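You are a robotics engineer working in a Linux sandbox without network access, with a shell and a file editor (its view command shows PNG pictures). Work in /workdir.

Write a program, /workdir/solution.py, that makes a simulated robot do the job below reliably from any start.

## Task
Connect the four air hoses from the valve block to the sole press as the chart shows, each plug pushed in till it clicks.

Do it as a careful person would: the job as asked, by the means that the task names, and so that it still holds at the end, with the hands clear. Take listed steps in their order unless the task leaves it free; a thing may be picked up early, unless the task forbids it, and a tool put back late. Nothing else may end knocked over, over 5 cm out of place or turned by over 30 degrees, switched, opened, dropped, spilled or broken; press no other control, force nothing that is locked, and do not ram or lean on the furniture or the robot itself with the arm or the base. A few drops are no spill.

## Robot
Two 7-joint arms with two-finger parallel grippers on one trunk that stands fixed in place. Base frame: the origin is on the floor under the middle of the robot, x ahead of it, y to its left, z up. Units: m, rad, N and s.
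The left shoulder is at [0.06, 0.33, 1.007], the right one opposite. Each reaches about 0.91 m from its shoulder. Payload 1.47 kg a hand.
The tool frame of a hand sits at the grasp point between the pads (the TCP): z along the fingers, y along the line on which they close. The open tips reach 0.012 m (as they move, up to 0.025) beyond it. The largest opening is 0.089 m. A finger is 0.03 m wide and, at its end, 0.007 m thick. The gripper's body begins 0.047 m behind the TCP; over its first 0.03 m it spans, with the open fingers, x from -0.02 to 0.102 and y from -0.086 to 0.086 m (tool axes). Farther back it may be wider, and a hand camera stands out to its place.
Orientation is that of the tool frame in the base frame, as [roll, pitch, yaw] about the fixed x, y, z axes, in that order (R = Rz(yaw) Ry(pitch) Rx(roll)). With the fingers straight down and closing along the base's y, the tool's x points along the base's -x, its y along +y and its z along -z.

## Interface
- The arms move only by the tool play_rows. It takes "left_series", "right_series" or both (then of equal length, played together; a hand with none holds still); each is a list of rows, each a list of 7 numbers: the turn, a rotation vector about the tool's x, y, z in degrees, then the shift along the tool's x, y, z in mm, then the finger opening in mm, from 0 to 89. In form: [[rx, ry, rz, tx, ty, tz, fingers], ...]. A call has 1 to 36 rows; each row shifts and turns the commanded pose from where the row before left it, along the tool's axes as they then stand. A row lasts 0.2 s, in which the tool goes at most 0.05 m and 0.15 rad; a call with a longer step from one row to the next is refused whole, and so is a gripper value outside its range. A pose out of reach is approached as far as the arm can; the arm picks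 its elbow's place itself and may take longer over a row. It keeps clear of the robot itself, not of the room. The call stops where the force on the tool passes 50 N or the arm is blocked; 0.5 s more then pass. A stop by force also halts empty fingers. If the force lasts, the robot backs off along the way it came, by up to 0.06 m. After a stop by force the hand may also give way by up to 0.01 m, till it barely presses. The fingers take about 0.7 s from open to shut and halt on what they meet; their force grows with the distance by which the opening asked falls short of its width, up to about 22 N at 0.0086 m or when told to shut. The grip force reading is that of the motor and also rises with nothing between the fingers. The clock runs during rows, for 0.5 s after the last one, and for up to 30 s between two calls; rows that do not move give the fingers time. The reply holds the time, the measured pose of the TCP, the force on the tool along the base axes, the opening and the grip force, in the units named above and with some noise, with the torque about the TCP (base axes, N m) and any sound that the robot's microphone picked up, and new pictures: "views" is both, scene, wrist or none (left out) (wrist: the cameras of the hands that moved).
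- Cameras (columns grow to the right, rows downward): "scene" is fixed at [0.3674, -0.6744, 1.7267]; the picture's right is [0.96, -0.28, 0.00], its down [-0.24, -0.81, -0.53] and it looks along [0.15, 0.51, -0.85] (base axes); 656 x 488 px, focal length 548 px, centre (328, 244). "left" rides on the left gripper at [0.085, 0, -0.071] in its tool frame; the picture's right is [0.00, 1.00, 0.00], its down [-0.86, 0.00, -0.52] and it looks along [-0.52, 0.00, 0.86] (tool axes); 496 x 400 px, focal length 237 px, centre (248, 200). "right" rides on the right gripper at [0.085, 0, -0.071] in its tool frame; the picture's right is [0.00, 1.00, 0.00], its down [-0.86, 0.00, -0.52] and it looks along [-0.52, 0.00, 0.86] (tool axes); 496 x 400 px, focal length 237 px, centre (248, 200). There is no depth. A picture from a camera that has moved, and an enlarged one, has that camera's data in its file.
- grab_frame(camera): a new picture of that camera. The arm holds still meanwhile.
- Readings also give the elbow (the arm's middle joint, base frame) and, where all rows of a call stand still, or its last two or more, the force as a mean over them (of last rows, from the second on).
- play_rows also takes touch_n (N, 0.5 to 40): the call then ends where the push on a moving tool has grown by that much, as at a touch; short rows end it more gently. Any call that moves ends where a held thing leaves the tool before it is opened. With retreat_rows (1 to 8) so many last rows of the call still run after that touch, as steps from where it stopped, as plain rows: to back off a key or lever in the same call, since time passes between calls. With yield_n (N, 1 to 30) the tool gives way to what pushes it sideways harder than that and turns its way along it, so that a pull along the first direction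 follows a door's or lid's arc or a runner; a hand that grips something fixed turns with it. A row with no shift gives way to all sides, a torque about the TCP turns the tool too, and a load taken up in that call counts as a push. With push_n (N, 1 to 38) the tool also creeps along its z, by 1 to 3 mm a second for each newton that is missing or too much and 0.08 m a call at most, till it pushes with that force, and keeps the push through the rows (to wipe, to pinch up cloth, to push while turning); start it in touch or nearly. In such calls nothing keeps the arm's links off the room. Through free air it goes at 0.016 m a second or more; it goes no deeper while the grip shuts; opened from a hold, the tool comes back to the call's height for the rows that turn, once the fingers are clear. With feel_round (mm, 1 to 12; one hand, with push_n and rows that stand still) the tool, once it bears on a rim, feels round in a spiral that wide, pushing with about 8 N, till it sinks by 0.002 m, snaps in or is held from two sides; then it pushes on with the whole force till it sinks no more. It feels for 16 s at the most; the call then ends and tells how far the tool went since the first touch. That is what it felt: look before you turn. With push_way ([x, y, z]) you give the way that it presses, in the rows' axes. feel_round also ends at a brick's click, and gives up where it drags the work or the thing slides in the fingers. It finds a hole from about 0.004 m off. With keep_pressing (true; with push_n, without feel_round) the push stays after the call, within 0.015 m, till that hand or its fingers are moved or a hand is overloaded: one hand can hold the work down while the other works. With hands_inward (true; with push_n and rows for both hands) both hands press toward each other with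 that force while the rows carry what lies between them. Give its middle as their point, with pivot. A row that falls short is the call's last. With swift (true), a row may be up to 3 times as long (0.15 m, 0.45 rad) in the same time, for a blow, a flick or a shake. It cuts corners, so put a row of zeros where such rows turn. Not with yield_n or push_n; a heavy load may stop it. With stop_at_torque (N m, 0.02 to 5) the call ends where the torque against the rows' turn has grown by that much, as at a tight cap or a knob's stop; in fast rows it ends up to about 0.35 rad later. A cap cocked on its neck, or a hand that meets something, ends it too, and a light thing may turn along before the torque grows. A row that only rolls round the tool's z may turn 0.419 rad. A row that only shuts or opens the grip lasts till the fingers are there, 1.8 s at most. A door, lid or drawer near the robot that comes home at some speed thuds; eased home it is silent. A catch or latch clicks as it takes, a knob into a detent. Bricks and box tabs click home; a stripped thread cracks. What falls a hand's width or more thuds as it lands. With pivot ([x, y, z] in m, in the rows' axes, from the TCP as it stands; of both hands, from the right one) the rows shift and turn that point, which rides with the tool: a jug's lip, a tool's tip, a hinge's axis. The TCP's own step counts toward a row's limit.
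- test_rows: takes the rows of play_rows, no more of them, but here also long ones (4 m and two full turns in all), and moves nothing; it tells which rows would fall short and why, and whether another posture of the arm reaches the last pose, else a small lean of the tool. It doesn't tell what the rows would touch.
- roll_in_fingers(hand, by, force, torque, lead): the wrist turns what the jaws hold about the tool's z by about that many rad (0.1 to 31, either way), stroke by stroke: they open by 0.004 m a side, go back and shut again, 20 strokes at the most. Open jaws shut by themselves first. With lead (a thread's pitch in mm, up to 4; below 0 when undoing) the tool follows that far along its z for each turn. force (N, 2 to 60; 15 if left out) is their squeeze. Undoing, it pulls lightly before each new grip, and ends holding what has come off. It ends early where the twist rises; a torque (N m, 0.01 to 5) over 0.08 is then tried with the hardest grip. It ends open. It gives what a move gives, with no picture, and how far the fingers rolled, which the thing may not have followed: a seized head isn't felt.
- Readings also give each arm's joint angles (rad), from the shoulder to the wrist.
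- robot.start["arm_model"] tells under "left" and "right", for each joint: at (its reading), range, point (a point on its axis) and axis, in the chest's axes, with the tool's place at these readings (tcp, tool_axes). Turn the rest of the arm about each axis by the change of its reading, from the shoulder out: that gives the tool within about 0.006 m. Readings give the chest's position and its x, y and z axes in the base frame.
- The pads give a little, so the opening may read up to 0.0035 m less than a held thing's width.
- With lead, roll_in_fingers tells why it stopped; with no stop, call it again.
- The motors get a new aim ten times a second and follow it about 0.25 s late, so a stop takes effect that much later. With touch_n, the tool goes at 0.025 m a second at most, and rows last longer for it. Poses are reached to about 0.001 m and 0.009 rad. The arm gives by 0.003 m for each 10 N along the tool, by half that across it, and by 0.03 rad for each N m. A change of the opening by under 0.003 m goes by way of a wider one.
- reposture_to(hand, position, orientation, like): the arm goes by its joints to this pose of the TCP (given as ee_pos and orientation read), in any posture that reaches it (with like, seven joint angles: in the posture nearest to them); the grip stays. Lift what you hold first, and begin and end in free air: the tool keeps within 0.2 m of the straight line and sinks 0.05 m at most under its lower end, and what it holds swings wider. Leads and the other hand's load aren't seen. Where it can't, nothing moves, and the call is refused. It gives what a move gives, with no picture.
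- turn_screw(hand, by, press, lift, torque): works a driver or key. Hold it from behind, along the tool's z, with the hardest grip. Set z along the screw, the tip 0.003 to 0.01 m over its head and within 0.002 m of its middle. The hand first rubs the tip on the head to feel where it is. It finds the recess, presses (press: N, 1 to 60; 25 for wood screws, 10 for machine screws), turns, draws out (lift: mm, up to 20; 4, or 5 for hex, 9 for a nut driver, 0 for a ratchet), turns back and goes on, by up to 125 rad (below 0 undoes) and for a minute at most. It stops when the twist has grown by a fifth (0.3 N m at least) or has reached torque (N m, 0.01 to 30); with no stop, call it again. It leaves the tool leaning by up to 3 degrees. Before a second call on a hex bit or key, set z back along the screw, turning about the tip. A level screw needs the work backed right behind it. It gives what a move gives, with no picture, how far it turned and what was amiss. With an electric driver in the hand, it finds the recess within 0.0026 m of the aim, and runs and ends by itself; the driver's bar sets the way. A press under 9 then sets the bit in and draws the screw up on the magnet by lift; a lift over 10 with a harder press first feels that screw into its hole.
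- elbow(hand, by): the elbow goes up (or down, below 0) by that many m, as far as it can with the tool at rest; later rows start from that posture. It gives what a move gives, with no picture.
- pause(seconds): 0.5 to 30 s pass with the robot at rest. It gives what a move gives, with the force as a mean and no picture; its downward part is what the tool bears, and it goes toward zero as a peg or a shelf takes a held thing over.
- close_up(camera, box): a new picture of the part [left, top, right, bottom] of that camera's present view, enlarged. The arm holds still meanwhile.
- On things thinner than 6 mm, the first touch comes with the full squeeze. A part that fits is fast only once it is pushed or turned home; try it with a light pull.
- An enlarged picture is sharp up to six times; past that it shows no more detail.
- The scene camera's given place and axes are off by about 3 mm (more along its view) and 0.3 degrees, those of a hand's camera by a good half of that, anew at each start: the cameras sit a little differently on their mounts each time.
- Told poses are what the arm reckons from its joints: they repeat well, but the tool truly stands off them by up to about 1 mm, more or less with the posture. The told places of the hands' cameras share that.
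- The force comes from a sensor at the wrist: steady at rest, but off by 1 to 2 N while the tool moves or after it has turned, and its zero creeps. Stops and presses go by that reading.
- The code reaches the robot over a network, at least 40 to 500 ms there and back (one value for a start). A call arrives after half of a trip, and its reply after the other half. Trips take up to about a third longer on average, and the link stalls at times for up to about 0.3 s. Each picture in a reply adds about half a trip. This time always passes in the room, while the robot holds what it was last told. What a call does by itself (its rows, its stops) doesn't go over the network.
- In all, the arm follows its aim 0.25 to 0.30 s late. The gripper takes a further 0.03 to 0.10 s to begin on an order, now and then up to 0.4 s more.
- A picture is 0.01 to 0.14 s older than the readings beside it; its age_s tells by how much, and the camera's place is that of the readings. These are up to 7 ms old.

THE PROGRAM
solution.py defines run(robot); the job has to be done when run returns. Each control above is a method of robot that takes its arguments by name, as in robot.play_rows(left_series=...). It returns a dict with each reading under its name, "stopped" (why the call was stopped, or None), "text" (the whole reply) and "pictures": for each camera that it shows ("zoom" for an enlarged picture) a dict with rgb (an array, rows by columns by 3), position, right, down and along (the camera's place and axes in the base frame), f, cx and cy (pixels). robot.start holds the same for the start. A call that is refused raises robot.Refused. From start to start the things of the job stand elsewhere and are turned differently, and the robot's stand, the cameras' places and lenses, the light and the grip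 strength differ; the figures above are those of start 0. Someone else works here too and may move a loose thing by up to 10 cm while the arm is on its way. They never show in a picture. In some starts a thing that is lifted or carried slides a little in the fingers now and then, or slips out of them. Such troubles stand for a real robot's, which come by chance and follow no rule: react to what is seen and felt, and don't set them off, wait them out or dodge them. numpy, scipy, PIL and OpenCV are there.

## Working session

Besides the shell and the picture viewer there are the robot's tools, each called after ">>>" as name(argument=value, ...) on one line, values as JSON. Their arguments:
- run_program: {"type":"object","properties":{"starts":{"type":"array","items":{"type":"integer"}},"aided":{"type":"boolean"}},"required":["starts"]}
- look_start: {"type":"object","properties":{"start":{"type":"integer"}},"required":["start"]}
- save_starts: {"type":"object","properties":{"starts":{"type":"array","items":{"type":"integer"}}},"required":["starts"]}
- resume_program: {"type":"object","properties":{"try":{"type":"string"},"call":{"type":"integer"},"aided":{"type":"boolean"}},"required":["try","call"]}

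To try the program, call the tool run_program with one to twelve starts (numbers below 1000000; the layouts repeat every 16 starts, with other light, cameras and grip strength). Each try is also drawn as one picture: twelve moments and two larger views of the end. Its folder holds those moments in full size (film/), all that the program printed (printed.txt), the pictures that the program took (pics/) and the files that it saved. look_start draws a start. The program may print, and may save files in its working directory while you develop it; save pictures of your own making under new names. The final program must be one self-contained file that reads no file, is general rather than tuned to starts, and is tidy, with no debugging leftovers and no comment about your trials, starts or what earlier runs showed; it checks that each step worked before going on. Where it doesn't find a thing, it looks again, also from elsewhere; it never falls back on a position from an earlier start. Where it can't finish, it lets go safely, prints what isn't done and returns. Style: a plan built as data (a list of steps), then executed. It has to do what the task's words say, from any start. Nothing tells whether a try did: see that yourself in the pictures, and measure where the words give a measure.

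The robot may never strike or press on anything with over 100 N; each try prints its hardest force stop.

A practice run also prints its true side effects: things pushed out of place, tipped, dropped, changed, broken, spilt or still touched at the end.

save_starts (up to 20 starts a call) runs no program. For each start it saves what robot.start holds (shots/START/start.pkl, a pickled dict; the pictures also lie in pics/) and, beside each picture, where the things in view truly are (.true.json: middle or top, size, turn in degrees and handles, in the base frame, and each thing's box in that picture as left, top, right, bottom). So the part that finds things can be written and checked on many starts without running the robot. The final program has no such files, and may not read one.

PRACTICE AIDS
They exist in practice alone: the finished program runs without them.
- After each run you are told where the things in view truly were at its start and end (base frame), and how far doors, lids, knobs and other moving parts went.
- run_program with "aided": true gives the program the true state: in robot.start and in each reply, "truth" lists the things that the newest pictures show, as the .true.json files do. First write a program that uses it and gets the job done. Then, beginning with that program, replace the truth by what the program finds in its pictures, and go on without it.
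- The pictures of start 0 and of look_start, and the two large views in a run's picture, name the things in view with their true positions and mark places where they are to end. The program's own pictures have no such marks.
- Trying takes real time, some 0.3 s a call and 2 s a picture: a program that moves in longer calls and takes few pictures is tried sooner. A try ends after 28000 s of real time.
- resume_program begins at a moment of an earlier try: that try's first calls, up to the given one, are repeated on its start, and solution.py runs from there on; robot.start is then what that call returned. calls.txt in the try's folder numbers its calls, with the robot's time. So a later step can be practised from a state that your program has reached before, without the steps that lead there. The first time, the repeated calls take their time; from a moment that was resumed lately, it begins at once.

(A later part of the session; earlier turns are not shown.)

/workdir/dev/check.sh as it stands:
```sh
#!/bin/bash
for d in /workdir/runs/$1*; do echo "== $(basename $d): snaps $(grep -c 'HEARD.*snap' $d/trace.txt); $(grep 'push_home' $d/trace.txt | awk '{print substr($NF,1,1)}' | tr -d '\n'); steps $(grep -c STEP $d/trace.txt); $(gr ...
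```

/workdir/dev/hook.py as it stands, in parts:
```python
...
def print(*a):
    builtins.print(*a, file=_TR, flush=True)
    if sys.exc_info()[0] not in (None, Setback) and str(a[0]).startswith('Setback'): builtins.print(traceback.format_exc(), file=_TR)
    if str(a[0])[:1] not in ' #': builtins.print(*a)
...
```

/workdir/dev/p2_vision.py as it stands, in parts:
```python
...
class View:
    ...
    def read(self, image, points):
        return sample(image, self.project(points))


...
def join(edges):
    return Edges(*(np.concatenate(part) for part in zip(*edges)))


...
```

>>> run_program(starts=[99,5020,5021,5006,5013,5032,5045,5010,5038,5040,5043,5051])

```text
start 99: the program ran to its end; ended at 1302 s after 628 calls; force stops 0; side effects: none; picture: runs/058_start99/film.png
truly, at the start (base frame, m): green air hose middle [0.5, 0.262, 0.747]; green hose plug middle [0.458, 0.513, 0.747], turned 1.0 degrees; green hose plug middle [0.411, 0.11, 0.747], turned 83.0 degrees; red air hose middle [0.567, 0.292, 0.743]; red hose plug middle [0.566, 0.49, 0.747], turned -147.0 degrees; red hose plug middle [0.567, 0.094, 0.747], turned -146.0 degrees; blue air hose middle [0.479, 0.117, 0.743]; blue hose plug middle [0.509, 0.412, 0.748], turned -102.0 degrees; blue hose plug middle [0.455, -0.18, 0.747], turned 175.0 degrees; yellow air hose middle [0.574, 0.025, 0.743]; yellow hose plug middle [0.579, 0.233, 0.747], turned -148.0 degrees; yellow hose plug middle [0.569, -0.183, 0.747], turned -157.0 degrees
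truly, at the end (base frame, m): green air hose middle [0.705, 0.171, 0.858]; green hose plug middle [0.654, 0.389, 0.81], turned 150.0 degrees; green hose plug middle [0.801, -0.039, 0.827], turned 12.0 degrees; red air hose middle [0.645, 0.222, 0.856]; red hose plug middle [0.654, 0.34, 0.81], turned -51.0 degrees; red hose plug middle [0.71, 0.133, 0.826], turned -150.0 degrees; blue air hose middle [0.647, 0.04, 0.841]; blue hose plug middle [0.654, 0.288, 0.811], turned -41.0 degrees; blue hose plug middle [0.713, -0.182, 0.829], turned -136.0 degrees; yellow air hose middle [0.637, 0.082, 0.836]; yellow hose plug middle [0.654, 0.239, 0.811], turned 68.0 degrees; yellow hose plug middle [0.619, -0.04, 0.827], turned 45.0 degrees
Setback: the left fingers shut on nothing.
All four hoses are connected.
calls 624 clock 1301.5 real 1480

start 5020: the program ran to its end; ended at 1012 s after 526 calls; force stops 0; side effects: none; picture: runs/058_start5020/film.png
truly, at the start (base frame, m): green air hose middle [0.441, 0.008, 0.744]; green hose plug middle [0.469, 0.272, 0.747], turned -41.0 degrees; green hose plug middle [0.358, -0.242, 0.747], turned -92.0 degrees; red air hose middle [0.546, 0.305, 0.743]; red hose plug middle [0.578, 0.5, 0.747], turned -152.0 degrees; red hose plug middle [0.515, 0.109, 0.747], turned -130.0 degrees; blue air hose middle [0.424, -0.047, 0.743]; blue hose plug middle [0.438, 0.249, 0.747], turned 178.0 degrees; blue hose plug middle [0.412, -0.341, 0.747], turned 161.0 degrees; yellow air hose middle [0.476, -0.119, 0.743]; yellow hose plug middle [0.474, 0.089, 0.747], turned -136.0 degrees; yellow hose plug middle [0.476, -0.326, 0.747], turned -150.0 degrees
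truly, at the end (base frame, m): green air hose middle [0.664, 0.118, 0.873]; green hose plug middle [0.604, 0.339, 0.81], turned -136.0 degrees; green hose plug middle [0.749, -0.09, 0.828], turned 140.0 degrees; red air hose middle [0.61, 0.182, 0.841]; red hose plug middle [0.604, 0.29, 0.81], turned -42.0 degrees; red hose plug middle [0.659, 0.083, 0.827], turned -88.0 degrees; blue air hose middle [0.594, -0.008, 0.833]; blue hose plug middle [0.604, 0.239, 0.811], turned 8.0 degrees; blue hose plug middle [0.663, -0.232, 0.827], turned -137.0 degrees; yellow air hose middle [0.628, 0.05, 0.867]; yellow hose plug middle [0.605, 0.19, 0.81], turned -60.0 degrees; yellow hose plug middle [0.57, -0.09, 0.826], turned -120.0 degrees
Setback: the left fingers shut on nothing.
All four hoses are connected.
calls 523 clock 1011.5 real 1251

start 5021: the program ran to its end; ended at 1090 s after 586 calls; force stops 1, the hardest at 50 N; side effects: none; picture: runs/058_start5021/film.png
truly, at the start (base frame, m): green air hose middle [0.49, 0.058, 0.744]; green hose plug middle [0.47, 0.323, 0.747], turned -27.0 degrees; green hose plug middle [0.508, -0.207, 0.747], turned 125.0 degrees; red air hose middle [0.485, 0.326, 0.743]; red hose plug middle [0.457, 0.522, 0.747], turned -135.0 degrees; red hose plug middle [0.514, 0.13, 0.747], turned -124.0 degrees; blue air hose middle [0.441, 0.085, 0.743]; blue hose plug middle [0.434, 0.383, 0.747], turned 174.0 degrees; blue hose plug middle [0.447, -0.213, 0.747], turned 175.0 degrees; yellow air hose middle [0.521, -0.153, 0.743]; yellow hose plug middle [0.46, 0.042, 0.747], turned -126.0 degrees; yellow hose plug middle [0.552, -0.358, 0.747], turned -146.0 degrees
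truly, at the end (base frame, m): green air hose middle [0.656, 0.168, 0.86]; green hose plug middle [0.604, 0.389, 0.81], turned -101.0 degrees; green hose plug middle [0.75, -0.04, 0.826], turned -100.0 degrees; red air hose middle [0.614, 0.218, 0.846]; red hose plug middle [0.604, 0.34, 0.81], turned -41.0 degrees; red hose plug middle [0.66, 0.133, 0.826], turned -139.0 degrees; blue air hose middle [0.659, 0.053, 0.845]; blue hose plug middle [0.604, 0.29, 0.81], turned -40.0 degrees; blue hose plug middle [0.664, -0.183, 0.826], turned -129.0 degrees; yellow air hose middle [0.592, 0.088, 0.83]; yellow hose plug middle [0.605, 0.24, 0.811], turned -123.0 degrees; yellow hose plug middle [0.569, -0.04, 0.827], turned -143.0 degrees
Setback: the left fingers shut on nothing.
Setback: the left fingers shut on nothing.
All four hoses are connected.
calls 582 clock 1090.3 real 1316

start 5006: the program ran to its end; ended at 1022 s after 522 calls; force stops 0; side effects: none; picture: runs/058_start5006/film.png
truly, at the start (base frame, m): green air hose middle [0.471, 0.012, 0.743]; green hose plug middle [0.473, 0.277, 0.747], turned 91.0 degrees; green hose plug middle [0.402, -0.238, 0.747], turned -29.0 degrees; red air hose middle [0.516, 0.065, 0.743]; red hose plug middle [0.526, 0.262, 0.747], turned -129.0 degrees; red hose plug middle [0.497, -0.131, 0.748], turned -103.0 degrees; blue air hose middle [0.504, -0.192, 0.744]; blue hose plug middle [0.491, 0.103, 0.748], turned -93.0 degrees; blue hose plug middle [0.528, -0.489, 0.747], turned -171.0 degrees; yellow air hose middle [0.5, -0.185, 0.745]; yellow hose plug middle [0.523, 0.018, 0.747], turned -4.0 degrees; yellow hose plug middle [0.498, -0.39, 0.747], turned -143.0 degrees
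truly, at the end (base frame, m): green air hose middle [0.673, -0.025, 0.882]; green hose plug middle [0.604, 0.189, 0.81], turned -59.0 degrees; green hose plug middle [0.75, -0.24, 0.826], turned -159.0 degrees; red air hose middle [0.667, 0.045, 0.899]; red hose plug middle [0.604, 0.14, 0.81], turned -70.0 degrees; red hose plug middle [0.66, -0.067, 0.826], turned -131.0 degrees; blue air hose middle [0.596, -0.162, 0.832]; blue hose plug middle [0.604, 0.089, 0.811], turned -69.0 degrees; blue hose plug middle [0.664, -0.383, 0.826], turned -139.0 degrees; yellow air hose middle [0.62, -0.095, 0.887]; yellow hose plug middle [0.604, 0.04, 0.81], turned -20.0 degrees; yellow hose plug middle [0.571, -0.24, 0.826], turned -130.0 degrees
All four hoses are connected.
calls 520 clock 1021.8 real 1197

start 5013: the program ran to its end; ended at 869 s after 398 calls; force stops 0; side effects: none; picture: runs/058_start5013/film.png
truly, at the start (base frame, m): green air hose middle [0.349, 0.234, 0.743]; green hose plug middle [0.372, 0.501, 0.747], turned -8.0 degrees; green hose plug middle [0.327, -0.033, 0.747], turned -3.0 degrees; red air hose middle [0.453, 0.248, 0.743]; red hose plug middle [0.463, 0.446, 0.747], turned -146.0 degrees; red hose plug middle [0.445, 0.051, 0.747], turned -123.0 degrees; blue air hose middle [0.398, 0.152, 0.743]; blue hose plug middle [0.414, 0.45, 0.747], turned 167.0 degrees; blue hose plug middle [0.383, -0.145, 0.747], turned 168.0 degrees; yellow air hose middle [0.465, 0.001, 0.743]; yellow hose plug middle [0.487, 0.208, 0.747], turned -143.0 degrees; yellow hose plug middle [0.442, -0.205, 0.747], turned -156.0 degrees
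truly, at the end (base frame, m): green air hose middle [0.633, 0.177, 0.873]; green hose plug middle [0.554, 0.39, 0.81], turned -53.0 degrees; green hose plug middle [0.7, -0.04, 0.826], turned -161.0 degrees; red air hose middle [0.627, 0.239, 0.868]; red hose plug middle [0.554, 0.34, 0.81], turned -40.0 degrees; red hose plug middle [0.61, 0.133, 0.826], turned 171.0 degrees; blue air hose middle [0.608, 0.056, 0.873]; blue hose plug middle [0.554, 0.29, 0.81], turned -41.0 degrees; blue hose plug middle [0.614, -0.183, 0.826], turned -130.0 degrees; yellow air hose middle [0.576, 0.104, 0.877]; yellow hose plug middle [0.554, 0.24, 0.81], turned -11.0 degrees; yellow hose plug middle [0.52, -0.04, 0.826], turned -110.0 degrees
Setback: another hose lies against the yellow plug.
All four hoses are connected.
calls 396 clock 868.9 real 983

start 5032: the program ran to its end; ended at 740 s after 358 calls; force stops 0; side effects: none; picture: runs/058_start5032/film.png
truly, at the start (base frame, m): green air hose middle [0.449, -0.019, 0.743]; green hose plug middle [0.434, 0.248, 0.747], turned 0.0 degrees; green hose plug middle [0.465, -0.287, 0.747], turned 5.0 degrees; red air hose middle [0.559, 0.12, 0.743]; red hose plug middle [0.559, 0.318, 0.747], turned -143.0 degrees; red hose plug middle [0.561, -0.078, 0.747], turned -120.0 degrees; blue air hose middle [0.485, -0.142, 0.743]; blue hose plug middle [0.483, 0.156, 0.747], turned 171.0 degrees; blue hose plug middle [0.487, -0.44, 0.747], turned 171.0 degrees; yellow air hose middle [0.531, -0.22, 0.743]; yellow hose plug middle [0.538, -0.013, 0.747], turned -139.0 degrees; yellow hose plug middle [0.523, -0.428, 0.747], turned -152.0 degrees
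truly, at the end (base frame, m): green air hose middle [0.732, 0.027, 0.876]; green hose plug middle [0.654, 0.239, 0.811], turned -50.0 degrees; green hose plug middle [0.8, -0.19, 0.826], turned -160.0 degrees; red air hose middle [0.727, 0.096, 0.879]; red hose plug middle [0.654, 0.19, 0.81], turned -61.0 degrees; red hose plug middle [0.71, -0.017, 0.826], turned -150.0 degrees; blue air hose middle [0.643, -0.108, 0.838]; blue hose plug middle [0.654, 0.139, 0.811], turned -11.0 degrees; blue hose plug middle [0.714, -0.332, 0.827], turned -139.0 degrees; yellow air hose middle [0.605, -0.05, 0.868]; yellow hose plug middle [0.654, 0.09, 0.811], turned -80.0 degrees; yellow hose plug middle [0.62, -0.19, 0.827], turned -119.0 degrees
All four hoses are connected.
calls 357 clock 739.7 real 936

start 5045: the program ran to its end; ended at 1091 s after 530 calls; force stops 0; side effects: none; picture: runs/058_start5045/film.png
truly, at the start (base frame, m): green air hose middle [0.349, 0.234, 0.743]; green hose plug middle [0.372, 0.501, 0.747], turned -8.0 degrees; green hose plug middle [0.327, -0.033, 0.747], turned -3.0 degrees; red air hose middle [0.453, 0.248, 0.743]; red hose plug middle [0.463, 0.446, 0.747], turned -146.0 degrees; red hose plug middle [0.445, 0.051, 0.747], turned -123.0 degrees; blue air hose middle [0.399, 0.152, 0.743]; blue hose plug middle [0.414, 0.45, 0.747], turned 167.0 degrees; blue hose plug middle [0.383, -0.145, 0.747], turned 168.0 degrees; yellow air hose middle [0.465, 0.001, 0.743]; yellow hose plug middle [0.487, 0.208, 0.747], turned -143.0 degrees; yellow hose plug middle [0.442, -0.205, 0.747], turned -156.0 degrees
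truly, at the end (base frame, m): green air hose middle [0.634, 0.177, 0.878]; green hose plug middle [0.554, 0.389, 0.81], turned -50.0 degrees; green hose plug middle [0.701, -0.039, 0.827], turned 173.0 degrees; red air hose middle [0.622, 0.246, 0.883]; red hose plug middle [0.554, 0.34, 0.81], turned -40.0 degrees; red hose plug middle [0.61, 0.132, 0.827], turned -99.0 degrees; blue air hose middle [0.608, 0.053, 0.846]; blue hose plug middle [0.554, 0.29, 0.81], turned -40.0 degrees; blue hose plug middle [0.614, -0.183, 0.826], turned -134.0 degrees; yellow air hose middle [0.513, 0.092, 0.813]; yellow hose plug middle [0.554, 0.239, 0.811], turned -43.0 degrees; yellow hose plug middle [0.519, -0.039, 0.828], turned -107.0 degrees
Setback: the red plug sits badly in the fingers.
Setback: the left fingers shut on nothing.
All four hoses are connected.
calls 529 clock 1090.9 real 1367

start 5010: the program ran to its end; ended at 847 s after 458 calls; force stops 0; side effects: none; picture: runs/058_start5010/film.png
truly, at the start (base frame, m): green air hose middle [0.374, 0.172, 0.744]; green hose plug middle [0.416, 0.435, 0.747], turned -150.0 degrees; green hose plug middle [0.33, -0.09, 0.747], turned 24.0 degrees; red air hose middle [0.466, 0.222, 0.743]; red hose plug middle [0.464, 0.42, 0.747], turned -142.0 degrees; red hose plug middle [0.469, 0.024, 0.747], turned -120.0 degrees; blue air hose middle [0.379, -0.054, 0.743]; blue hose plug middle [0.407, 0.24, 0.748], turned -105.0 degrees; blue hose plug middle [0.37, -0.351, 0.747], turned -170.0 degrees; yellow air hose middle [0.414, -0.219, 0.743]; yellow hose plug middle [0.403, -0.011, 0.747], turned -134.0 degrees; yellow hose plug middle [0.423, -0.426, 0.747], turned -147.0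 degrees
truly, at the end (base frame, m): green air hose middle [0.61, 0.119, 0.861]; green hose plug middle [0.554, 0.34, 0.81], turned -100.0 degrees; green hose plug middle [0.7, -0.09, 0.826], turned -159.0 degrees; red air hose middle [0.543, 0.173, 0.86]; red hose plug middle [0.554, 0.29, 0.81], turned -40.0 degrees; red hose plug middle [0.61, 0.083, 0.826], turned -130.0 degrees; blue air hose middle [0.546, -0.009, 0.842]; blue hose plug middle [0.554, 0.239, 0.81], turned 8.0 degrees; blue hose plug middle [0.614, -0.233, 0.826], turned -139.0 degrees; yellow air hose middle [0.521, 0.046, 0.834]; yellow hose plug middle [0.554, 0.19, 0.81], turned -95.0 degrees; yellow hose plug middle [0.52, -0.09, 0.827], turned -109.0 degrees
All four hoses are connected.
calls 456 clock 846.8 real 1099

start 5038: the program ran to its end; ended at 1192 s after 622 calls; force stops 0; side effects: none; picture: runs/058_start5038/film.png
truly, at the start (base frame, m): green air hose middle [0.471, 0.012, 0.743]; green hose plug middle [0.473, 0.277, 0.747], turned 91.0 degrees; green hose plug middle [0.402, -0.237, 0.747], turned -29.0 degrees; red air hose middle [0.516, 0.066, 0.743]; red hose plug middle [0.526, 0.262, 0.747], turned -129.0 degrees; red hose plug middle [0.497, -0.131, 0.748], turned -103.0 degrees; blue air hose middle [0.504, -0.192, 0.744]; blue hose plug middle [0.491, 0.103, 0.748], turned -93.0 degrees; blue hose plug middle [0.528, -0.489, 0.747], turned -171.0 degrees; yellow air hose middle [0.5, -0.185, 0.745]; yellow hose plug middle [0.523, 0.019, 0.747], turned -4.0 degrees; yellow hose plug middle [0.498, -0.39, 0.747], turned -143.0 degrees
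truly, at the end (base frame, m): green air hose middle [0.683, -0.025, 0.867]; green hose plug middle [0.604, 0.19, 0.81], turned -60.0 degrees; green hose plug middle [0.75, -0.24, 0.826], turned -160.0 degrees; red air hose middle [0.606, 0.04, 0.873]; red hose plug middle [0.604, 0.14, 0.812], turned -69.0 degrees; red hose plug middle [0.66, -0.067, 0.826], turned -150.0 degrees; blue air hose middle [0.59, -0.161, 0.836]; blue hose plug middle [0.604, 0.089, 0.812], turned -19.0 degrees; blue hose plug middle [0.663, -0.383, 0.829], turned -129.0 degrees; yellow air hose middle [0.545, -0.09, 0.869]; yellow hose plug middle [0.604, 0.039, 0.813], turned -46.0 degrees; yellow hose plug middle [0.57, -0.24, 0.826], turned -118.0 degrees
Setback: the right fingers shut on nothing.
Setback: the red plug doesn't lie as it was seen.
Setback: the red plug doesn't lie as it was seen.
All four hoses are connected.
calls 617 clock 1192.3 real 1461

start 5040: the program ran to its end; ended at 917 s after 472 calls; force stops 0; side effects: none; picture: runs/058_start5040/film.png
truly, at the start (base frame, m): green air hose middle [0.513, 0.108, 0.743]; green hose plug middle [0.475, 0.364, 0.747], turned -6.0 degrees; green hose plug middle [0.55, -0.151, 0.747], turned -8.0 degrees; red air hose middle [0.566, 0.103, 0.743]; red hose plug middle [0.566, 0.3, 0.747], turned -139.0 degrees; red hose plug middle [0.565, -0.095, 0.747], turned -127.0 degrees; blue air hose middle [0.48, 0.001, 0.743]; blue hose plug middle [0.534, 0.293, 0.747], turned 176.0 degrees; blue hose plug middle [0.456, -0.293, 0.747], turned 148.0 degrees; yellow air hose middle [0.523, -0.271, 0.743]; yellow hose plug middle [0.506, -0.064, 0.747], turned -132.0 degrees; yellow hose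 plug middle [0.539, -0.478, 0.747], turned -146.0 degrees
truly, at the end (base frame, m): green air hose middle [0.733, 0.027, 0.869]; green hose plug middle [0.654, 0.24, 0.81], turned -40.0 degrees; green hose plug middle [0.8, -0.19, 0.826], turned -160.0 degrees; red air hose middle [0.717, 0.083, 0.847]; red hose plug middle [0.654, 0.19, 0.81], turned -60.0 degrees; red hose plug middle [0.71, -0.017, 0.826], turned -151.0 degrees; blue air hose middle [0.711, -0.098, 0.843]; blue hose plug middle [0.654, 0.14, 0.81], turned -60.0 degrees; blue hose plug middle [0.714, -0.333, 0.826], turned -150.0 degrees; yellow air hose middle [0.68, -0.052, 0.865]; yellow hose plug middle [0.654, 0.09, 0.81], turned -81.0 degrees; yellow hose plug middle [0.62, -0.19, 0.826], turned -121.0 degrees
All four hoses are connected.
calls 471 clock 916.7 real 1237

start 5043: the program ran to its end; ended at 983 s after 523 calls; force stops 0; side effects: none; picture: runs/058_start5043/film.png
truly, at the start (base frame, m): green air hose middle [0.5, 0.262, 0.747]; green hose plug middle [0.458, 0.513, 0.747], turned 1.0 degrees; green hose plug middle [0.411, 0.11, 0.747], turned 83.0 degrees; red air hose middle [0.567, 0.292, 0.743]; red hose plug middle [0.566, 0.49, 0.747], turned -147.0 degrees; red hose plug middle [0.567, 0.094, 0.747], turned -146.0 degrees; blue air hose middle [0.479, 0.117, 0.743]; blue hose plug middle [0.509, 0.412, 0.748], turned -102.0 degrees; blue hose plug middle [0.455, -0.18, 0.747], turned 175.0 degrees; yellow air hose middle [0.574, 0.025, 0.743]; yellow hose plug middle [0.579, 0.233, 0.747], turned -148.0 degrees; yellow hose plug middle [0.569, -0.183, 0.747], turned -157.0 degrees
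truly, at the end (base frame, m): green air hose middle [0.717, 0.175, 0.871]; green hose plug middle [0.654, 0.39, 0.81], turned 91.0 degrees; green hose plug middle [0.8, -0.04, 0.826], turned 11.0 degrees; red air hose middle [0.689, 0.226, 0.849]; red hose plug middle [0.654, 0.34, 0.81], turned -40.0 degrees; red hose plug middle [0.71, 0.133, 0.826], turned 170.0 degrees; blue air hose middle [0.692, 0.055, 0.857]; blue hose plug middle [0.654, 0.29, 0.81], turned -41.0 degrees; blue hose plug middle [0.714, -0.183, 0.826], turned -129.0 degrees; yellow air hose middle [0.665, 0.085, 0.84]; yellow hose plug middle [0.653, 0.239, 0.811], turned -110.0 degrees; yellow hose plug middle [0.62, -0.04, 0.826], turned 111.0 degrees
Setback: the green hose is caught.
Setback: the green plug doesn't lie as it was seen.
All four hoses are connected.
calls 519 clock 982.8 real 1292

start 5051: the program ran to its end; ended at 834 s after 423 calls; force stops 0; side effects: none; picture: runs/058_start5051/film.png
truly, at the start (base frame, m): green air hose middle [0.564, 0.076, 0.743]; green hose plug middle [0.576, 0.343, 0.747], turned -6.0 degrees; green hose plug middle [0.553, -0.192, 0.747], turned -1.0 degrees; red air hose middle [0.535, 0.198, 0.743]; red hose plug middle [0.526, 0.396, 0.747], turned -140.0 degrees; red hose plug middle [0.546, 0.001, 0.747], turned -121.0 degrees; blue air hose middle [0.476, -0.069, 0.743]; blue hose plug middle [0.497, 0.227, 0.747], turned 167.0 degrees; blue hose plug middle [0.455, -0.367, 0.747], turned 167.0 degrees; yellow air hose middle [0.534, -0.193, 0.743]; yellow hose plug middle [0.507, 0.013, 0.747], turned -130.0 degrees; yellow hose plug middle [0.56, -0.399, 0.747], turned -145.0 degrees
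truly, at the end (base frame, m): green air hose middle [0.732, 0.13, 0.869]; green hose plug middle [0.654, 0.34, 0.81], turned 81.0 degrees; green hose plug middle [0.799, -0.089, 0.827], turned -160.0 degrees; red air hose middle [0.725, 0.189, 0.855]; red hose plug middle [0.654, 0.29, 0.81], turned -50.0 degrees; red hose plug middle [0.71, 0.083, 0.826], turned -151.0 degrees; blue air hose middle [0.645, -0.007, 0.841]; blue hose plug middle [0.654, 0.239, 0.811], turned 9.0 degrees; blue hose plug middle [0.714, -0.232, 0.826], turned -130.0 degrees; yellow air hose middle [0.67, 0.049, 0.886]; yellow hose plug middle [0.654, 0.19, 0.81], turned -70.0 degrees; yellow hose plug middle [0.62, -0.09, 0.826], turned -110.0 degrees
All four hoses are connected.
calls 419 clock 834.2 real 1034
```

```bash
cd /workdir; mkdir -p dev/v058; cp dev/p*.py dev/v058/; bash dev/check.sh 058; grep -B14 -A5 "passed its limit" runs/058_start5021/trace.txt | grep -v supports | cut -c1-200; echo; grep "collar_gap\|HEARD" runs/058_start5038/trace.txt | cut -c1-160; cat runs/058_start5038/printed.txt | tail -5; ls runs/058_start5038
```

```text
== 058_start5006: snaps 8; hhhhhhhh; steps 16; 
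== 058_start5010: snaps 8; hhhhhhhh; steps 13; 
== 058_start5013: snaps 8; hhhhhhhh; steps 10; 
== 058_start5020: snaps 8; hhhhhhhh; steps 16; 
== 058_start5021: snaps 8; hhhhhhhh; steps 16; 
== 058_start5032: snaps 8; hhhhhhhh; steps 8; 
== 058_start5038: snaps 8; hhhhhhhh; steps 18; 
== 058_start5040: snaps 8; hhhhhjjhhh; steps 10; 
== 058_start5043: snaps 9; hhhhhhhhh; steps 15;    #394 play_rows None HEARD pop [] 
== 058_start5045: snaps 8; hhhhhhhmmmh; steps 14; 
== 058_start5051: snaps 8; hhhhhhhh; steps 12; 
== 058_start99: snaps 9; hhhhhhhhh; steps 19;    #452 play_rows None HEARD pop [] 
   #290 play_rows stopped in row 6 (left hand): the force on the tool changed by as much as was asked; the commanded pose now lies on the row's line, as far along as the tool got  []
   #291 play_rows stopped in row 3 (left hand): the force on the tool changed by as much as was asked; the commanded pose now lies on the row's line, as far along as the tool got  []
   #293 grip left 0 [ 0.5406 -0.0084  0.8177] w 0.0 22.3 q [ 0.4   0.52  0.13  1.83  0.41  0.74 -1.58]
Setback: the left fingers shut on nothing.
   #294 grip left 0.024 [ 0.5407 -0.0083  0.8173] w 0.0241 0.1 q [ 0.4   0.52  0.13  1.83  0.4   0.74 -1.57]
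  #299 t=535 find_plugs green -> [P([0.5128 0.348  0.747 ] z=[-0.616  0.788  0.   ] room 1.000), P([ 0.5345 -0.1032  0.747 ] z=[-0.242 -0.97   0.   ] room 1.000)]
#299 t=535 STEP ('green', 'INNER', '1')
  #302 t=537 measure_plug green -> P([0.5091 0.3518 0.7492] z=[-0.615  0.786 -0.06 ] room 1.000)
  #306 t=542 measure_plug green -> P([ 0.5316 -0.1128  0.7482] z=[-0.222 -0.975  0.023] room 1.000)
  #307 t=545 find_plugs green -> [P([0.5091 0.3518 0.7492] z=[-0.615  0.786 -0.06 ] room 1.000), P([ 0.5316 -0.1128  0.7482] z=[-0.222 -0.975  0.023] room 1.000)]
  #307 t=545 strokes -> [R(right c-0.0 l0 s0), R(left c-0.0 l0 s0), R(right c-0.0 l0 s0), R(left c-0.0 l0 s0)]
   #311 play_rows stopped in row 14 (right hand): the force on the tool changed by as much as was asked; the commanded pose now lies on the row's line, as far along as the tool got  []
   #316 play_rows stopped in row 2 (right hand): the force on the tool passed its limit at 50 N (the readings are from after the stop); the commanded pose is now the measured one  []
  #317 t=565 rake -> True
   #318 grip right 0.024 [ 0.5253 -0.1107  0.7974] w 0.0241 0.0 q [ 0.41  0.39  0.03  2.06 -0.03  0.69 -2.34]
  #323 t=580 find_plugs green -> [P([0.5128 0.348  0.747 ] z=[-0.616  0.788  0.   ] room 1.000), P([ 0.5339 -0.1038  0.747 ] z=[-0.174 -0.985  0.   ] room 1.000)]
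#323 t=580 STEP ('green', 'INNER', '1')

   #52 play_rows None HEARD snap []
   #123 play_rows None HEARD snap []
   #166 play_rows None HEARD snap []
   #231 play_rows None HEARD snap []
   #277 play_rows None HEARD snap []
   #462 play_rows None HEARD snap []
   #501 play_rows None HEARD snap []
   #538 play_rows None HEARD snap []
  #553 t=1085 collar_gap green -> -0.0008
  #553 t=1085 collar_gap red -> 0.0002
  #553 t=1085 collar_gap blue -> 0.0003
  #553 t=1085 collar_gap yellow -> 0.0023
  #558 t=1092 collar_gap green -> -0.0010
  #558 t=1092 collar_gap red -> 0.0002
  #558 t=1092 collar_gap blue -> 0.0002
  #558 t=1092 collar_gap yellow -> 0.0025
  #563 t=1098 collar_gap green -> -0.0009
  #563 t=1098 collar_gap red -> 0.0001
  #563 t=1098 collar_gap blue -> 0.0003
  #563 t=1098 collar_gap yellow -> 0.0012
  #569 t=1107 collar_gap green -> 0.0000
  #569 t=1107 collar_gap yellow -> 0.0039
  #569 t=1107 collar_gap red -> -0.0002
  #569 t=1107 collar_gap blue -> 0.0024
  #574 t=1111 collar_gap green -> -0.0005
  #574 t=1111 collar_gap yellow -> 0.0036
  #574 t=1111 collar_gap red -> -0.0003
  #574 t=1111 collar_gap blue -> 0.0010
  #579 t=1114 collar_gap green -> -0.0006
  #579 t=1114 collar_gap yellow -> 0.0031
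  #579 t=1114 collar_gap red -> -0.0007
  #579 t=1114 collar_gap blue -> 0.0013
  #605 t=1176 collar_gap green -> -0.0008
  #605 t=1176 collar_gap red -> 0.0005
  #605 t=1176 collar_gap blue -> 0.0008
  #605 t=1176 collar_gap yellow -> 0.0025
  #611 t=1185 collar_gap green -> -0.0002
  #611 t=1185 collar_gap yellow -> 0.0008
  #611 t=1185 collar_gap red -> -0.0005
  #611 t=1185 collar_gap blue -> 0.0022
  #616 t=1189 collar_gap green -> -0.0002
  #616 t=1189 collar_gap yellow -> 0.0006
  #616 t=1189 collar_gap red -> -0.0002
  #616 t=1189 collar_gap blue -> 0.0015
Setback: the right fingers shut on nothing.
Setback: the red plug doesn't lie as it was seen.
Setback: the red plug doesn't lie as it was seen.
All four hoses are connected.
calls 617 clock 1192.3 real 1461
calls.txt
film
film.png
log.pkl
pics
printed.txt
solution.py
trace.txt
```

```bash
cd /workdir; for r in 5032 5051; do grep -B9 -A6 "HEARD snap" runs/058_start$r/trace.txt | cut -c1-130 | sed -n 1,50p; done; echo ======; grep -A22 "#579 t=1114 collar_gap blue" runs/058_start5038/trace.txt | cut -c1-150
```

```text
     socket [ 0.619  -0.1918  0.812 ] 0.68
  #42 t=80 line_up -> [[ 0.619  -0.1918  0.812 ], P([-0.014  -0.0004  0.0174] z=[ 0.703 -0.004  0.711])]
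      aim-pose [ 0.8 -0.5  1. ] pos [ 0.608  -0.2114  0.8444] F [-0.22  0.1   0.04] w 0.0159 27.6
      aim-pose [ 1.2 -1.1 -0.1] pos [ 0.6076 -0.2108  0.8405] F [-1.42  0.99  2.27] w 0.0159 28.3
      aim-pose [ 0.6 -0.9 -1.3] pos [ 0.6072 -0.2108  0.8395] F [-0.3   2.    4.33] w 0.0159 27.9
      aim-pose [ 0.1 -0.6 -2.2] pos [ 0.6071 -0.2106  0.8382] F [-0.75  1.06  6.2 ] w 0.0159 27.7
      aim-pose [-0.6 -0.4 -3.9] pos [ 0.607  -0.2106  0.8377] F [-0.19  0.91  7.81] w 0.0159 27.9
      aim-pose [-1.5 -0.1 -5.2] pos [ 0.6073 -0.2107  0.8368] F [-0.41  0.97 10.28] w 0.0159 28.2
      aim-pose [-2.   0.1 -6.9] pos [ 0.6072 -0.2107  0.8363] F [-1.08 -0.01 12.41] w 0.0159 28.1
   #53 play_rows None HEARD snap []
      aim-pose [-2.8 -0.3 -6.1] pos [ 0.6071 -0.2105  0.8333] F [2.19 1.15 9.85] w 0.0159 28.3
      aim-pose [-2.5  0.1 -7.8] pos [ 0.6071 -0.2106  0.8328] F [ 0.66  0.5  12.62] w 0.0159 28.1
      aim-pose [-0.1  0.4  0.7] pos [ 0.6074 -0.2103  0.8331] F [ 3.29  1.63 -0.18] w 0.0159 27.8
      aim-pose [0.9 0.9 0.5] pos [ 0.6074 -0.2103  0.8331] F [ 1.3  -0.6   0.64] w 0.0159 28.0
  #56 t=101 push -> True
  #56 t=101 push_home -> home
--
  #80 t=156 line_up -> [[0.6534 0.0879 0.7958], P([-0.0134  0.0002  0.0186] z=[0.714 0.    0.7  ])]
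      aim-pose [ 0.1  0.2 -0.1] pos [0.6313 0.0953 0.8296] F [-0.11 -0.23  0.  ] w 0.0159 27.9
      aim-pose [-0.4 -0.4 -0.9] pos [0.6318 0.0959 0.8254] F [0.18 0.34 2.08] w 0.0159 27.6
      aim-pose [-0.6 -0.5 -1.9] pos [0.6318 0.0959 0.8249] F [-0.7   0.56  3.11] w 0.0159 27.5
      aim-pose [-0.9 -0.5 -3.4] pos [0.6314 0.0959 0.8242] F [0.48 0.41 4.7 ] w 0.0159 28.5
      aim-pose [-1.3 -0.7 -4.5] pos [0.6315 0.0959 0.8231] F [ 0.05 -0.36  6.14] w 0.0159 27.9
      aim-pose [-1.6 -1.1 -5.9] pos [0.6314 0.0959 0.8223] F [0.27 0.75 8.12] w 0.0159 27.7
      aim-pose [-1.9 -1.2 -7.6] pos [0.6314 0.096  0.8218] F [-0.04 -0.48  9.85] w 0.0159 28.1
      aim-pose [-2.2 -1.5 -9.2] pos [0.6312 0.0959 0.8212] F [ 0.35  0.45 11.89] w 0.0159 28.2
   #92 play_rows None HEARD snap []
      aim-pose [-2.6 -1.5 -7.7] pos [0.6313 0.0958 0.8175] F [ 2.25  1.28 10.17] w 0.0159 27.1
      aim-pose [-2.3 -1.5 -9.8] pos [0.6313 0.0959 0.8174] F [ 0.86 -0.29 12.7 ] w 0.0159 28.0
      aim-pose [-0.3 -0.2 -1.1] pos [0.6317 0.0961 0.8176] F [-0.4  -0.54  4.1 ] w 0.0159 27.4
      aim-pose [0.1 0.3 1.7] pos [0.6318 0.096  0.8177] F [ 1.5   0.54 -0.55] w 0.0159 28.0
  #95 t=178 push -> True
  #95 t=178 push_home -> home
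--
  #124 t=248 line_up -> [[ 0.7129 -0.3342  0.8116], P([-0.0131 -0.0004  0.0187] z=[ 0.72  -0.     0.694])]
      aim-pose [-0.2  0.5 -1. ] pos [ 0.6953 -0.3481  0.8461] F [ 0.25 -0.09 -0.38] w 0.0159 27.8
      aim-pose [-0.2  0.6 -1.8] pos [ 0.6953 -0.3482  0.8419] F [-0.52  0.06  1.39] w 0.0159 27.7
      aim-pose [-1.1  0.7 -2.4] pos [ 0.6955 -0.3482  0.841 ] F [-0.45  0.06  2.55] w 0.0159 27.7
      aim-pose [-1.5  0.7 -4.1] pos [ 0.6951 -0.3481  0.8405] F [ 1.5  -0.55  3.41] w 0.0159 27.6
      aim-pose [-1.6  0.5 -5.2] pos [ 0.695  -0.3481  0.8394] F [ 0.93 -0.5   5.41] w 0.0159 28.3
      aim-pose [-2.1  0.6 -6.5] pos [ 0.6951 -0.3483  0.8385] F [-0.58 -0.42  8.01] w 0.0159 27.8
      aim-pose [-2.9  0.3 -7.9] pos [ 0.6951 -0.3481  0.8377] F [ 0.14 -0.25  9.78] w 0.0159 27.7
      aim-pose [-3.5  0.3 -9.7] pos [ 0.695  -0.3481  0.8373] F [ 1.31  0.12 10.98] w 0.0159 28.3
   #136 play_rows None HEARD snap []
      aim-pose [-3.8  0.6 -8. ] pos [ 0.6951 -0.3483  0.8334] F [ 3.06 -0.15  8.87] w 0.0159 27.5
      aim-pose [ -3.4   0.6 -10.2] pos [ 0.6951 -0.3483  0.8334] F [ 1.17 -0.05 11.48] w 0.0159 28.0
      aim-pose [ -3.8   0.7 -12.2] pos [ 0.6952 -0.3484  0.8332] F [-1.19  0.1  15.83] w 0.0159 27.6
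      aim-pose [-1.4  0.4 -1.2] pos [ 0.6956 -0.3482  0.8335] F [3.07 0.22 2.36] w 0.0159 27.5
      aim-pose [0.  0.3 0.6] pos [ 0.6956 -0.348   0.8337] F [-0.22 -0.22 -0.24] w 0.0159 28.3
  #140 t=273 push -> True
     socket [ 0.621  -0.0903  0.8138] 0.77
  #46 t=84 line_up -> [[ 0.621  -0.0903  0.8138], P([-0.0132 -0.0002  0.0187] z=[ 0.714 -0.     0.7  ])]
      aim-pose [-0.6  0.6 -0.2] pos [ 0.6132 -0.1117  0.8473] F [-0.05  0.13 -0.25] w 0.016 20.7
      aim-pose [-0.4  0.6 -1.7] pos [ 0.613  -0.1117  0.8438] F [-0.49  0.23  2.18] w 0.016 21.2
      aim-pose [-0.9  0.7 -2.2] pos [ 0.6129 -0.1119  0.8428] F [0.91 1.1  3.33] w 0.016 21.1
      aim-pose [-1.1  0.7 -3.2] pos [ 0.6129 -0.1118  0.8416] F [0.28 0.9  5.26] w 0.016 20.8
      aim-pose [-1.6  0.7 -4.6] pos [ 0.613  -0.1118  0.8408] F [-0.84 -0.3   7.59] w 0.016 20.6
      aim-pose [-2.4  0.4 -6.3] pos [ 0.6129 -0.1118  0.8403] F [-0.01  0.36  9.04] w 0.016 21.1
      aim-pose [-2.9  0.2 -7.7] pos [ 0.6129 -0.1118  0.8395] F [-1.1  -0.07 11.73] w 0.016 20.9
   #57 play_rows None HEARD snap []
      aim-pose [-3.7 -0.  -7. ] pos [ 0.6128 -0.1118  0.8366] F [2.03 1.58 9.06] w 0.016 21.3
      aim-pose [-3.4  0.2 -8.1] pos [ 0.6127 -0.1118  0.8355] F [ 1.3   1.09 11.03] w 0.016 20.7
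      aim-pose [ -3.8   0.3 -10. ] pos [ 0.613  -0.1117  0.8352] F [-0.4   0.38 15.35] w 0.016 21.1
      aim-pose [-1.1  1.1  0.6] pos [ 0.6131 -0.1113  0.8355] F [ 3.72  1.46 -1.35] w 0.016 21.2
      aim-pose [-0.3  1.4 -0.3] pos [ 0.6132 -0.1113  0.8356] F [ 1.57 -0.82 -1.67] w 0.016 20.9
  #61 t=106 push -> True
--
     socket [0.6546 0.189  0.7969] 0.68
  #113 t=223 line_up -> [[0.6546 0.189  0.7969], P([-0.0143 -0.0004  0.0178] z=[ 0.708 -0.004  0.706])]
      aim-pose [ 0.5  0.6 -0.1] pos [0.6323 0.1933 0.8294] F [ 0.1   0.33 -0.06] w 0.016 20.8
      aim-pose [ 0.9  0.6 -1.6] pos [0.6319 0.1933 0.8259] F [-0.89  0.03  1.98] w 0.016 20.8
      aim-pose [ 0.4  0.5 -2.3] pos [0.6317 0.1933 0.8251] F [ 1.38 -0.25  3.23] w 0.016 20.8
      aim-pose [ 0.1  0.3 -3.2] pos [0.6319 0.1935 0.8238] F [0.02 0.71 5.1 ] w 0.016 21.3
      aim-pose [-0.1  0.6 -4.9] pos [0.6315 0.1935 0.8233] F [-0.01  0.18  7.07] w 0.016 21.1
      aim-pose [-0.6  0.6 -6.5] pos [0.6313 0.1935 0.8227] F [-1.11  0.45  9.2 ] w 0.016 20.7
      aim-pose [-1.4  0.7 -8.1] pos [0.6311 0.1936 0.8221] F [ 0.07  0.34 10.07] w 0.016 20.4
   #123 play_rows None HEARD snap []
      aim-pose [-2.1  1.  -7. ] pos [0.6313 0.1935 0.8188] F [ 1.61  0.11 10.59] w 0.016 20.6
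      aim-pose [-2.1  0.9 -7.8] pos [0.6312 0.1936 0.8174] F [2.54 0.02 9.59] w 0.016 21.0
      aim-pose [-1.8  1.1 -9.9] pos [0.6312 0.1935 0.8173] F [-1.24  0.42 14.02] w 0.016 21.0
      aim-pose [ 0.2  0.4 -0.4] pos [0.6315 0.1935 0.8177] F [ 1.62 -1.25  1.02] w 0.016 21.0
  #126 t=242 push -> True
  #126 t=242 push_home -> home
--
  #154 t=304 line_up -> [[ 0.7148 -0.2334  0.8143], P([-0.0133 -0.0002  0.0188] z=[ 0.717 -0.012  0.697])]
      aim-pose [ 1.5  0.3 -0.8] pos [ 0.6996 -0.2504  0.8487] F [ 0.21  0.11 -0.32] w 0.016 21.0
      aim-pose [ 1.1  0.3 -1.1] pos [ 0.7    -0.2504  0.844 ] F [-0.95 -0.13  1.67] w 0.016 21.6
      aim-pose [ 0.5  0.2 -2.2] pos [ 0.6998 -0.2505  0.8436] F [-0.33  0.06  2.9 ] w 0.016 21.3
      aim-pose [-0.1  0.2 -3.5] pos [ 0.6996 -0.2506  0.8427] F [0.68 0.43 3.91] w 0.016 21.2
      aim-pose [-0.6  0.4 -4.7] pos [ 0.6997 -0.2507  0.8417] F [-0.24  0.29  5.71] w 0.016 21.3
      aim-pose [-1.2  0.4 -6.5] pos [ 0.6995 -0.2507  0.8413] F [1.17 0.09 7.17] w 0.016 21.0
      aim-pose [-1.5  0.3 -7.6] pos [ 0.6996 -0.2507  0.8402] F [ 0.04 -0.04  9.45] w 0.016 21.2
      aim-pose [-2.   0.3 -9.4] pos [ 0.6994 -0.2508  0.8398] F [ 0.91  0.32 10.69] w 0.016 20.8
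   #165 play_rows None HEARD snap []
      aim-pose [-2.2  0.1 -7.9] pos [ 0.6993 -0.2506  0.8361] F [2.41 0.73 9.14] w 0.016 21.1
      aim-pose [-2.1  0.2 -9.6] pos [ 0.6994 -0.2506  0.8356] F [ 0.91  0.47 11.24] w 0.016 20.7
      aim-pose [ -2.5   0.2 -11.8] pos [ 0.6994 -0.2505  0.8356] F [-0.32  0.19 14.07] w 0.016 21.1
      aim-pose [-0.2  0.2 -2. ] pos [ 0.6998 -0.2502  0.8359] F [2.86 0.14 1.62] w 0.016 20.5
      aim-pose [ 0.9  0.4 -0.6] pos [ 0.6999 -0.2503  0.8359] F [0.95 0.08 0.88] w 0.016 21.3
  #169 t=325 push -> True
======
  #579 t=1114 collar_gap blue -> 0.0013
  #579 t=1114 inspect -> None
  #580 t=1118 returns -> [R(left c0.1 l45 s190), R(right c0.2 l45 s210), R(left c0.2 l45 s180), R(right c0.2 l45 s220)]
   #585 grip left 0 [ 0.5492 -0.2437  0.8374] w 0.0161 28.1 q [ 1.09  1.01 -0.1   1.07 -0.83  0.94 -1.45]
      aim-pose [-1.   0.8 -1. ] pos [ 0.5492 -0.2437  0.8374] F [ 0.76 -0.79 -0.31] w 0.0161 27.6
      aim-pose [-0.8  0.9 -3.9] pos [ 0.549  -0.2438  0.8373] F [-1.27  1.25  3.47] w 0.0161 27.6
      aim-pose [-1.8  1.9 -6. ] pos [ 0.5489 -0.2437  0.8372] F [-0.01 -0.6   4.87] w 0.0161 27.9
      aim-pose [-2.4  2.5 -8.2] pos [ 0.5488 -0.2437  0.8372] F [-0.97  0.51  7.01] w 0.0161 28.1
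      aim-pose [ -3.2   3.4 -10. ] pos [ 0.5486 -0.2437  0.8368] F [ 1.89 -2.04  7.87] w 0.0161 27.7
      aim-pose [ -3.3   3.3 -10.2] pos [ 0.5487 -0.2436  0.8348] F [ 0.85 -1.18  8.87] w 0.0161 27.8
      aim-pose [ -3.2   3.7 -11.4] pos [ 0.5483 -0.2437  0.8338] F [ 1.84 -1.09 10.62] w 0.0161 27.8
      aim-pose [ -3.2   4.  -13.5] pos [ 0.5483 -0.2437  0.8337] F [ 1.    0.04 12.71] w 0.0161 27.5
      aim-pose [-1.8  2.4 -4.6] pos [ 0.5486 -0.2438  0.8339] F [ 1.28 -1.78  4.05] w 0.0161 28.7
      aim-pose [-1.1  1.7 -1.7] pos [ 0.5487 -0.244   0.834 ] F [ 0.51 -0.52  2.41] w 0.0161 27.3
      aim-pose [-1.   1.3  0.1] pos [ 0.5488 -0.244   0.8341] F [ 1.14 -1.3   0.19] w 0.0161 28.4
  #596 t=1155 push -> False
  #596 t=1155 press_again [yellow, OUTER, 4] -> None
   #597 grip left 0.024 [ 0.5491 -0.2439  0.8349] w 0.0237 0.0 q [ 1.09  1.01 -0.1   1.08 -0.84  0.93 -1.44]
  #605 t=1176 collar_gap green -> -0.0008
  #605 t=1176 collar_gap red -> 0.0005
  #605 t=1176 collar_gap blue -> 0.0008
  #605 t=1176 collar_gap yellow -> 0.0025
   #606 REFUSED reposture_to it found no way there; nothing moved
```

```bash
cd /workdir; cat > /tmp/g.py <<'E'
import glob,re,numpy as np,sys
for f in sorted(sum([glob.glob('/workdir/runs/%s_*/trace.txt'%b) for b in sys.argv[1:]],[])):
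    L=open(f).read().split('\n'); idx=[i for i,l in enumerate(L) if ' inspect ' in l]
    if not idx: continue
    a=idx[-2] if len(idx)>1 else 0
    V={}
    for l in L[a:idx[-1]]:
        m=re.match(r'\s+#(\d+) .*collar_gap (\w+) -> (\S+)',l)
        if m: V.setdefault(m[1],[]).append('%s%5.1f'%(m[2][0],1000*float(m[3])))
    print(f.split('/')[-2][4:].ljust(10),' | '.join(' '.join(v) for v in V.values()))
E
python /tmp/g.py 058 052 051; grep -n "def collar_gap" -A32 dev/p2_vision.py
```

```text
start110   g  1.3 r  0.8 b  1.4 y  0.8 | g -0.6 y -0.6 r -1.1 b -0.7
start154   g  0.8 r  0.9 b  1.1 y  2.4 | g  0.3 y -0.1 r  0.1 b -0.2
start170   g  0.7 r  1.0 b  2.3 y  1.8 | g  0.1 y -0.5 r -0.1 b  0.8
start68    g  1.0 r  1.1 b  1.3 y  1.2 | g -0.6 y -0.4 r  nan b -0.6 | g -0.6 y -0.1 r  nan b -0.3 | g -0.6 y -0.5 r  nan b -0.4 | g -0.9 y  0.0 r  nan b -0.5
start70    g  0.6 r  0.5 b  1.2 y  0.9 | g  0.8 y -0.2 r  0.3 b -0.0
start77    g  1.4 r  1.7 b  2.0 y  1.9 | g  1.0 y  0.6 r  nan b  0.6 | g  0.8 y  0.4 r  0.4 b  0.6
start81    g  0.5 r -0.1 b  0.1 y -0.3 | g  1.1 y  0.9 r  0.5 b  0.9
start82    g  1.0 r  0.9 b  2.3 y  nan | g  0.5 r -0.0 b  1.6 y  1.1 | g -0.4 y -0.7 r  nan b -0.2 | g  0.1 y -0.2 r  0.1 b -0.3
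start83    g  0.8 r  0.6 b  0.8 y  1.0 | g  0.4 y  2.1 r  nan b  0.3 | g  0.1 y  1.8 r  nan b -0.1 | g  0.6 y  nan r  0.4 b  0.1
start92    g  0.1 r  0.3 b  1.1 y  0.9 | g  0.1 y -0.1 r -0.9 b  1.3
start94    g  1.2 r -0.1 b  1.3 y  1.1 | g -0.4 y -1.8 r -1.7 b -0.7
start95    g  0.1 r  0.3 b  0.6 y  0.4 | g -1.7 y -0.9 r -1.4 b -1.8
start108   g -0.6 r  0.3 b  0.9 y  1.6 | g -0.2 y  0.2 r -0.5 b -0.3
start126   g  1.2 r  2.6 b  1.8 y  2.4 | g  0.6 y  1.5 r  0.7 b  0.7
start186   g -0.4 r -0.3 b  0.9 y  0.0 | g -1.2 y  0.0 r -0.9 b  0.1
start71    g -0.0 r -0.2 b  0.8 y  4.1 | g -0.1 r  1.1 b  0.8 y  1.2 | g  0.4 y  0.5 r  0.1 b  0.7
start72    g -0.5 r -1.4 b -1.5 y -1.8 | g  0.0 y  0.7 r  0.2 b -0.3
start73    g  1.0 r  1.1 b  1.2 y  1.1 | g -0.5 y -0.1 r -0.5 b -0.0
start75    g  0.9 r  0.8 b  0.8 y  0.7 | g -0.2 y  0.3 r -0.4 b  0.1
start85    g  0.0 r  0.4 b  0.3 y  1.4 | g -1.0 y -0.5 r -0.3 b -1.5
start93    g  0.8 r  0.6 b  0.6 y  1.4 | g -0.0 y -0.1 r  1.8 b -0.4
start96    g  0.5 r  0.3 b  0.5 y  0.2 | g  0.4 y -0.6 r  0.1 b -1.0
start98    g -0.5 r -0.1 b  0.3 y  0.3 | g  0.6 y  0.8 r  0.0 b  0.3
start5006  g  0.8 r  0.9 b  1.0 y  0.8 | g  0.2 y  1.0 r -0.1 b -0.0
start5010  g -0.7 r -0.5 b -0.2 y  0.1 | g -1.3 y -0.6 r -0.6 b -1.7
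start5013  g  1.1 r  1.6 b  1.3 y  1.7 | g  3.3 y -0.1 r  0.4 b  0.1 | g  1.0 y  0.2 r  0.4 b  0.2
start5020  g  0.6 r  1.0 b  1.3 y  2.2 | g  0.3 y  0.5 r  0.4 b -0.5
start5021  g  2.8 r  2.5 b  2.4 y  2.8 | g  1.4 y  1.0 r  1.4 b  0.9
start5032  g  0.5 r  0.3 b  0.7 y  0.8 | g  2.0 y  3.0 r  1.3 b  2.5
start5038  g -0.8 r  0.5 b  0.8 y  2.5 | g -0.2 y  0.8 r -0.5 b  2.2 | g -0.2 y  0.6 r -0.2 b  1.5
start5040  g -0.4 r -0.5 b -0.3 y -0.3 | g  0.5 y  1.2 r  0.6 b  0.6
start5043  g  1.2 r  0.4 b  0.5 y  1.1 | g -0.5 y  1.1 r  0.1 b -0.5
start5045  g -1.9 r -2.0 b -1.9 y -2.2 | g  1.8 y  2.4 r  0.7 b  1.1
start5051  g  0.8 r  0.8 b  0.9 y  0.7 | g -1.9 y -1.4 r -1.5 b -2.8
start99    g -1.3 r -2.2 b  nan y  nan | g  1.6 r  1.3 b  2.1 y  1.3 | g  1.7 y  0.7 r  0.8 b  2.4
487:def collar_gap(view, colour, socket):
488-    """How far the collar of a plug in a socket stands over it; not a number if none can be made out."""
489-    upright = axes_from(-UP, view.eye - socket)
490-    cover, best, most = other_hoses(view, colour), np.nan, 0.62
491-    for gap, roll in itertools.product((0, 0.004, 0.008), (0, 0.35, -0.35)):
492-        start = Pose(socket + (COLLAR + gap) * UP, upright @ turn(roll * UP))
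493-        plug, support = fit_shape([view], colour, plug_outline, start, (1e-5, 0.001, 0.003, 0.03, 0.003, 0.2),
494-                                  (0.003, 0.0015, 0.0008), cover)
495-        if support > most:
496-            best, most = placed(plug, COLLAR * UP)[2] - socket[2], support
497-    return best
498-
499-
500-def bare_share(view, socket):
501-    """How much of the background shows where a plug in this socket would stand."""
502-    body = np.array([[(0, y, z) for z in np.linspace(0.013, 0.025, 12)] for y in (-0.004, 0, 0.004)])
503-    return 1 - view.read(view.cover(COLOURS + ("brass",), 3), socket + body).mean()
```

```bash
cd /workdir; ls runs/058_start5038/pics | grep png | tail -14 | tr '\n' ' '; cat dev/multi.py | head -30; python - <<'E'
import glob
from PIL import Image
fs=sorted(glob.glob('/workdir/runs/058_start5038/pics/*.png'))[-12:]
ims=[Image.open(f) for f in fs]; w,h=ims[0].size; print(w,h)
M=Image.new('RGB',(4*w,3*h))
for i,im in enumerate(ims): M.paste(im,(i%4*w,i//4*h))
M.resize((1600,int(1600*3*h/4/w))).save('/tmp/m.png')
E
```

```text
636_zoom.png 637_zoom.png 661_zoom.png 662_zoom.png 663_zoom.png 664_zoom.png 670_zoom.png 671_zoom.png 672_zoom.png 673_zoom.png 675_zoom.png 676_zoom.png 677_zoom.png 678_zoom.png """multi.py RUN:n,n-m RUN:... [cols=4] [s=.8] : montage over several runs"""
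import sys,glob
sys.path.insert(0,'/workdir/dev')
from t_vis import *
opt=dict(a.split('=') for a in sys.argv[1:] if '=' in a)
ims=[]
for a in sys.argv[1:]:
    if '=' in a: continue
    r,sel=a.split(':'); run='/workdir/runs/'+r.replace('_','_start') if 'start' not in r else '/workdir/runs/'+r
    P=pics(run)
    for s in sel.split(','):
        if s.endswith('+'): ns=[min(n for n in P if n>=int(s[:-1]))]
        elif s.endswith('<'): ns=[max(n for n in P if n<=int(s[:-1]))]
        else:
            lo,_,hi=s.partition('-'); ns=[n for n in sorted(P) if int(lo)<=n<=int(hi or lo)]
        for n in ns:
            im=(255*(cv2.imread(P[n])/255.)**float(opt.get('g',.8))).astype(np.uint8); t='%s:%d'%(r.split('_')[1],n)
            cv2.putText(im,t,(4,22),0,.8,(0,0,0),4);cv2.putText(im,t,(4,22),0,.8,(0,255,255),2); ims.append(cv2.resize(im,(496,400)))
c=int(opt.get('cols',4));ims+=[ims[0]*0]*(-len(ims)%c)
m=np.vstack([np.hstack(ims[i:i+c]) for i in range(0,len(ims),c)]);s=float(opt.get('s',.8))
cv2.imwrite('/tmp/m.png',cv2.resize(m,None,fx=s,fy=s,interpolation=cv2.INTER_AREA))
496 400
```

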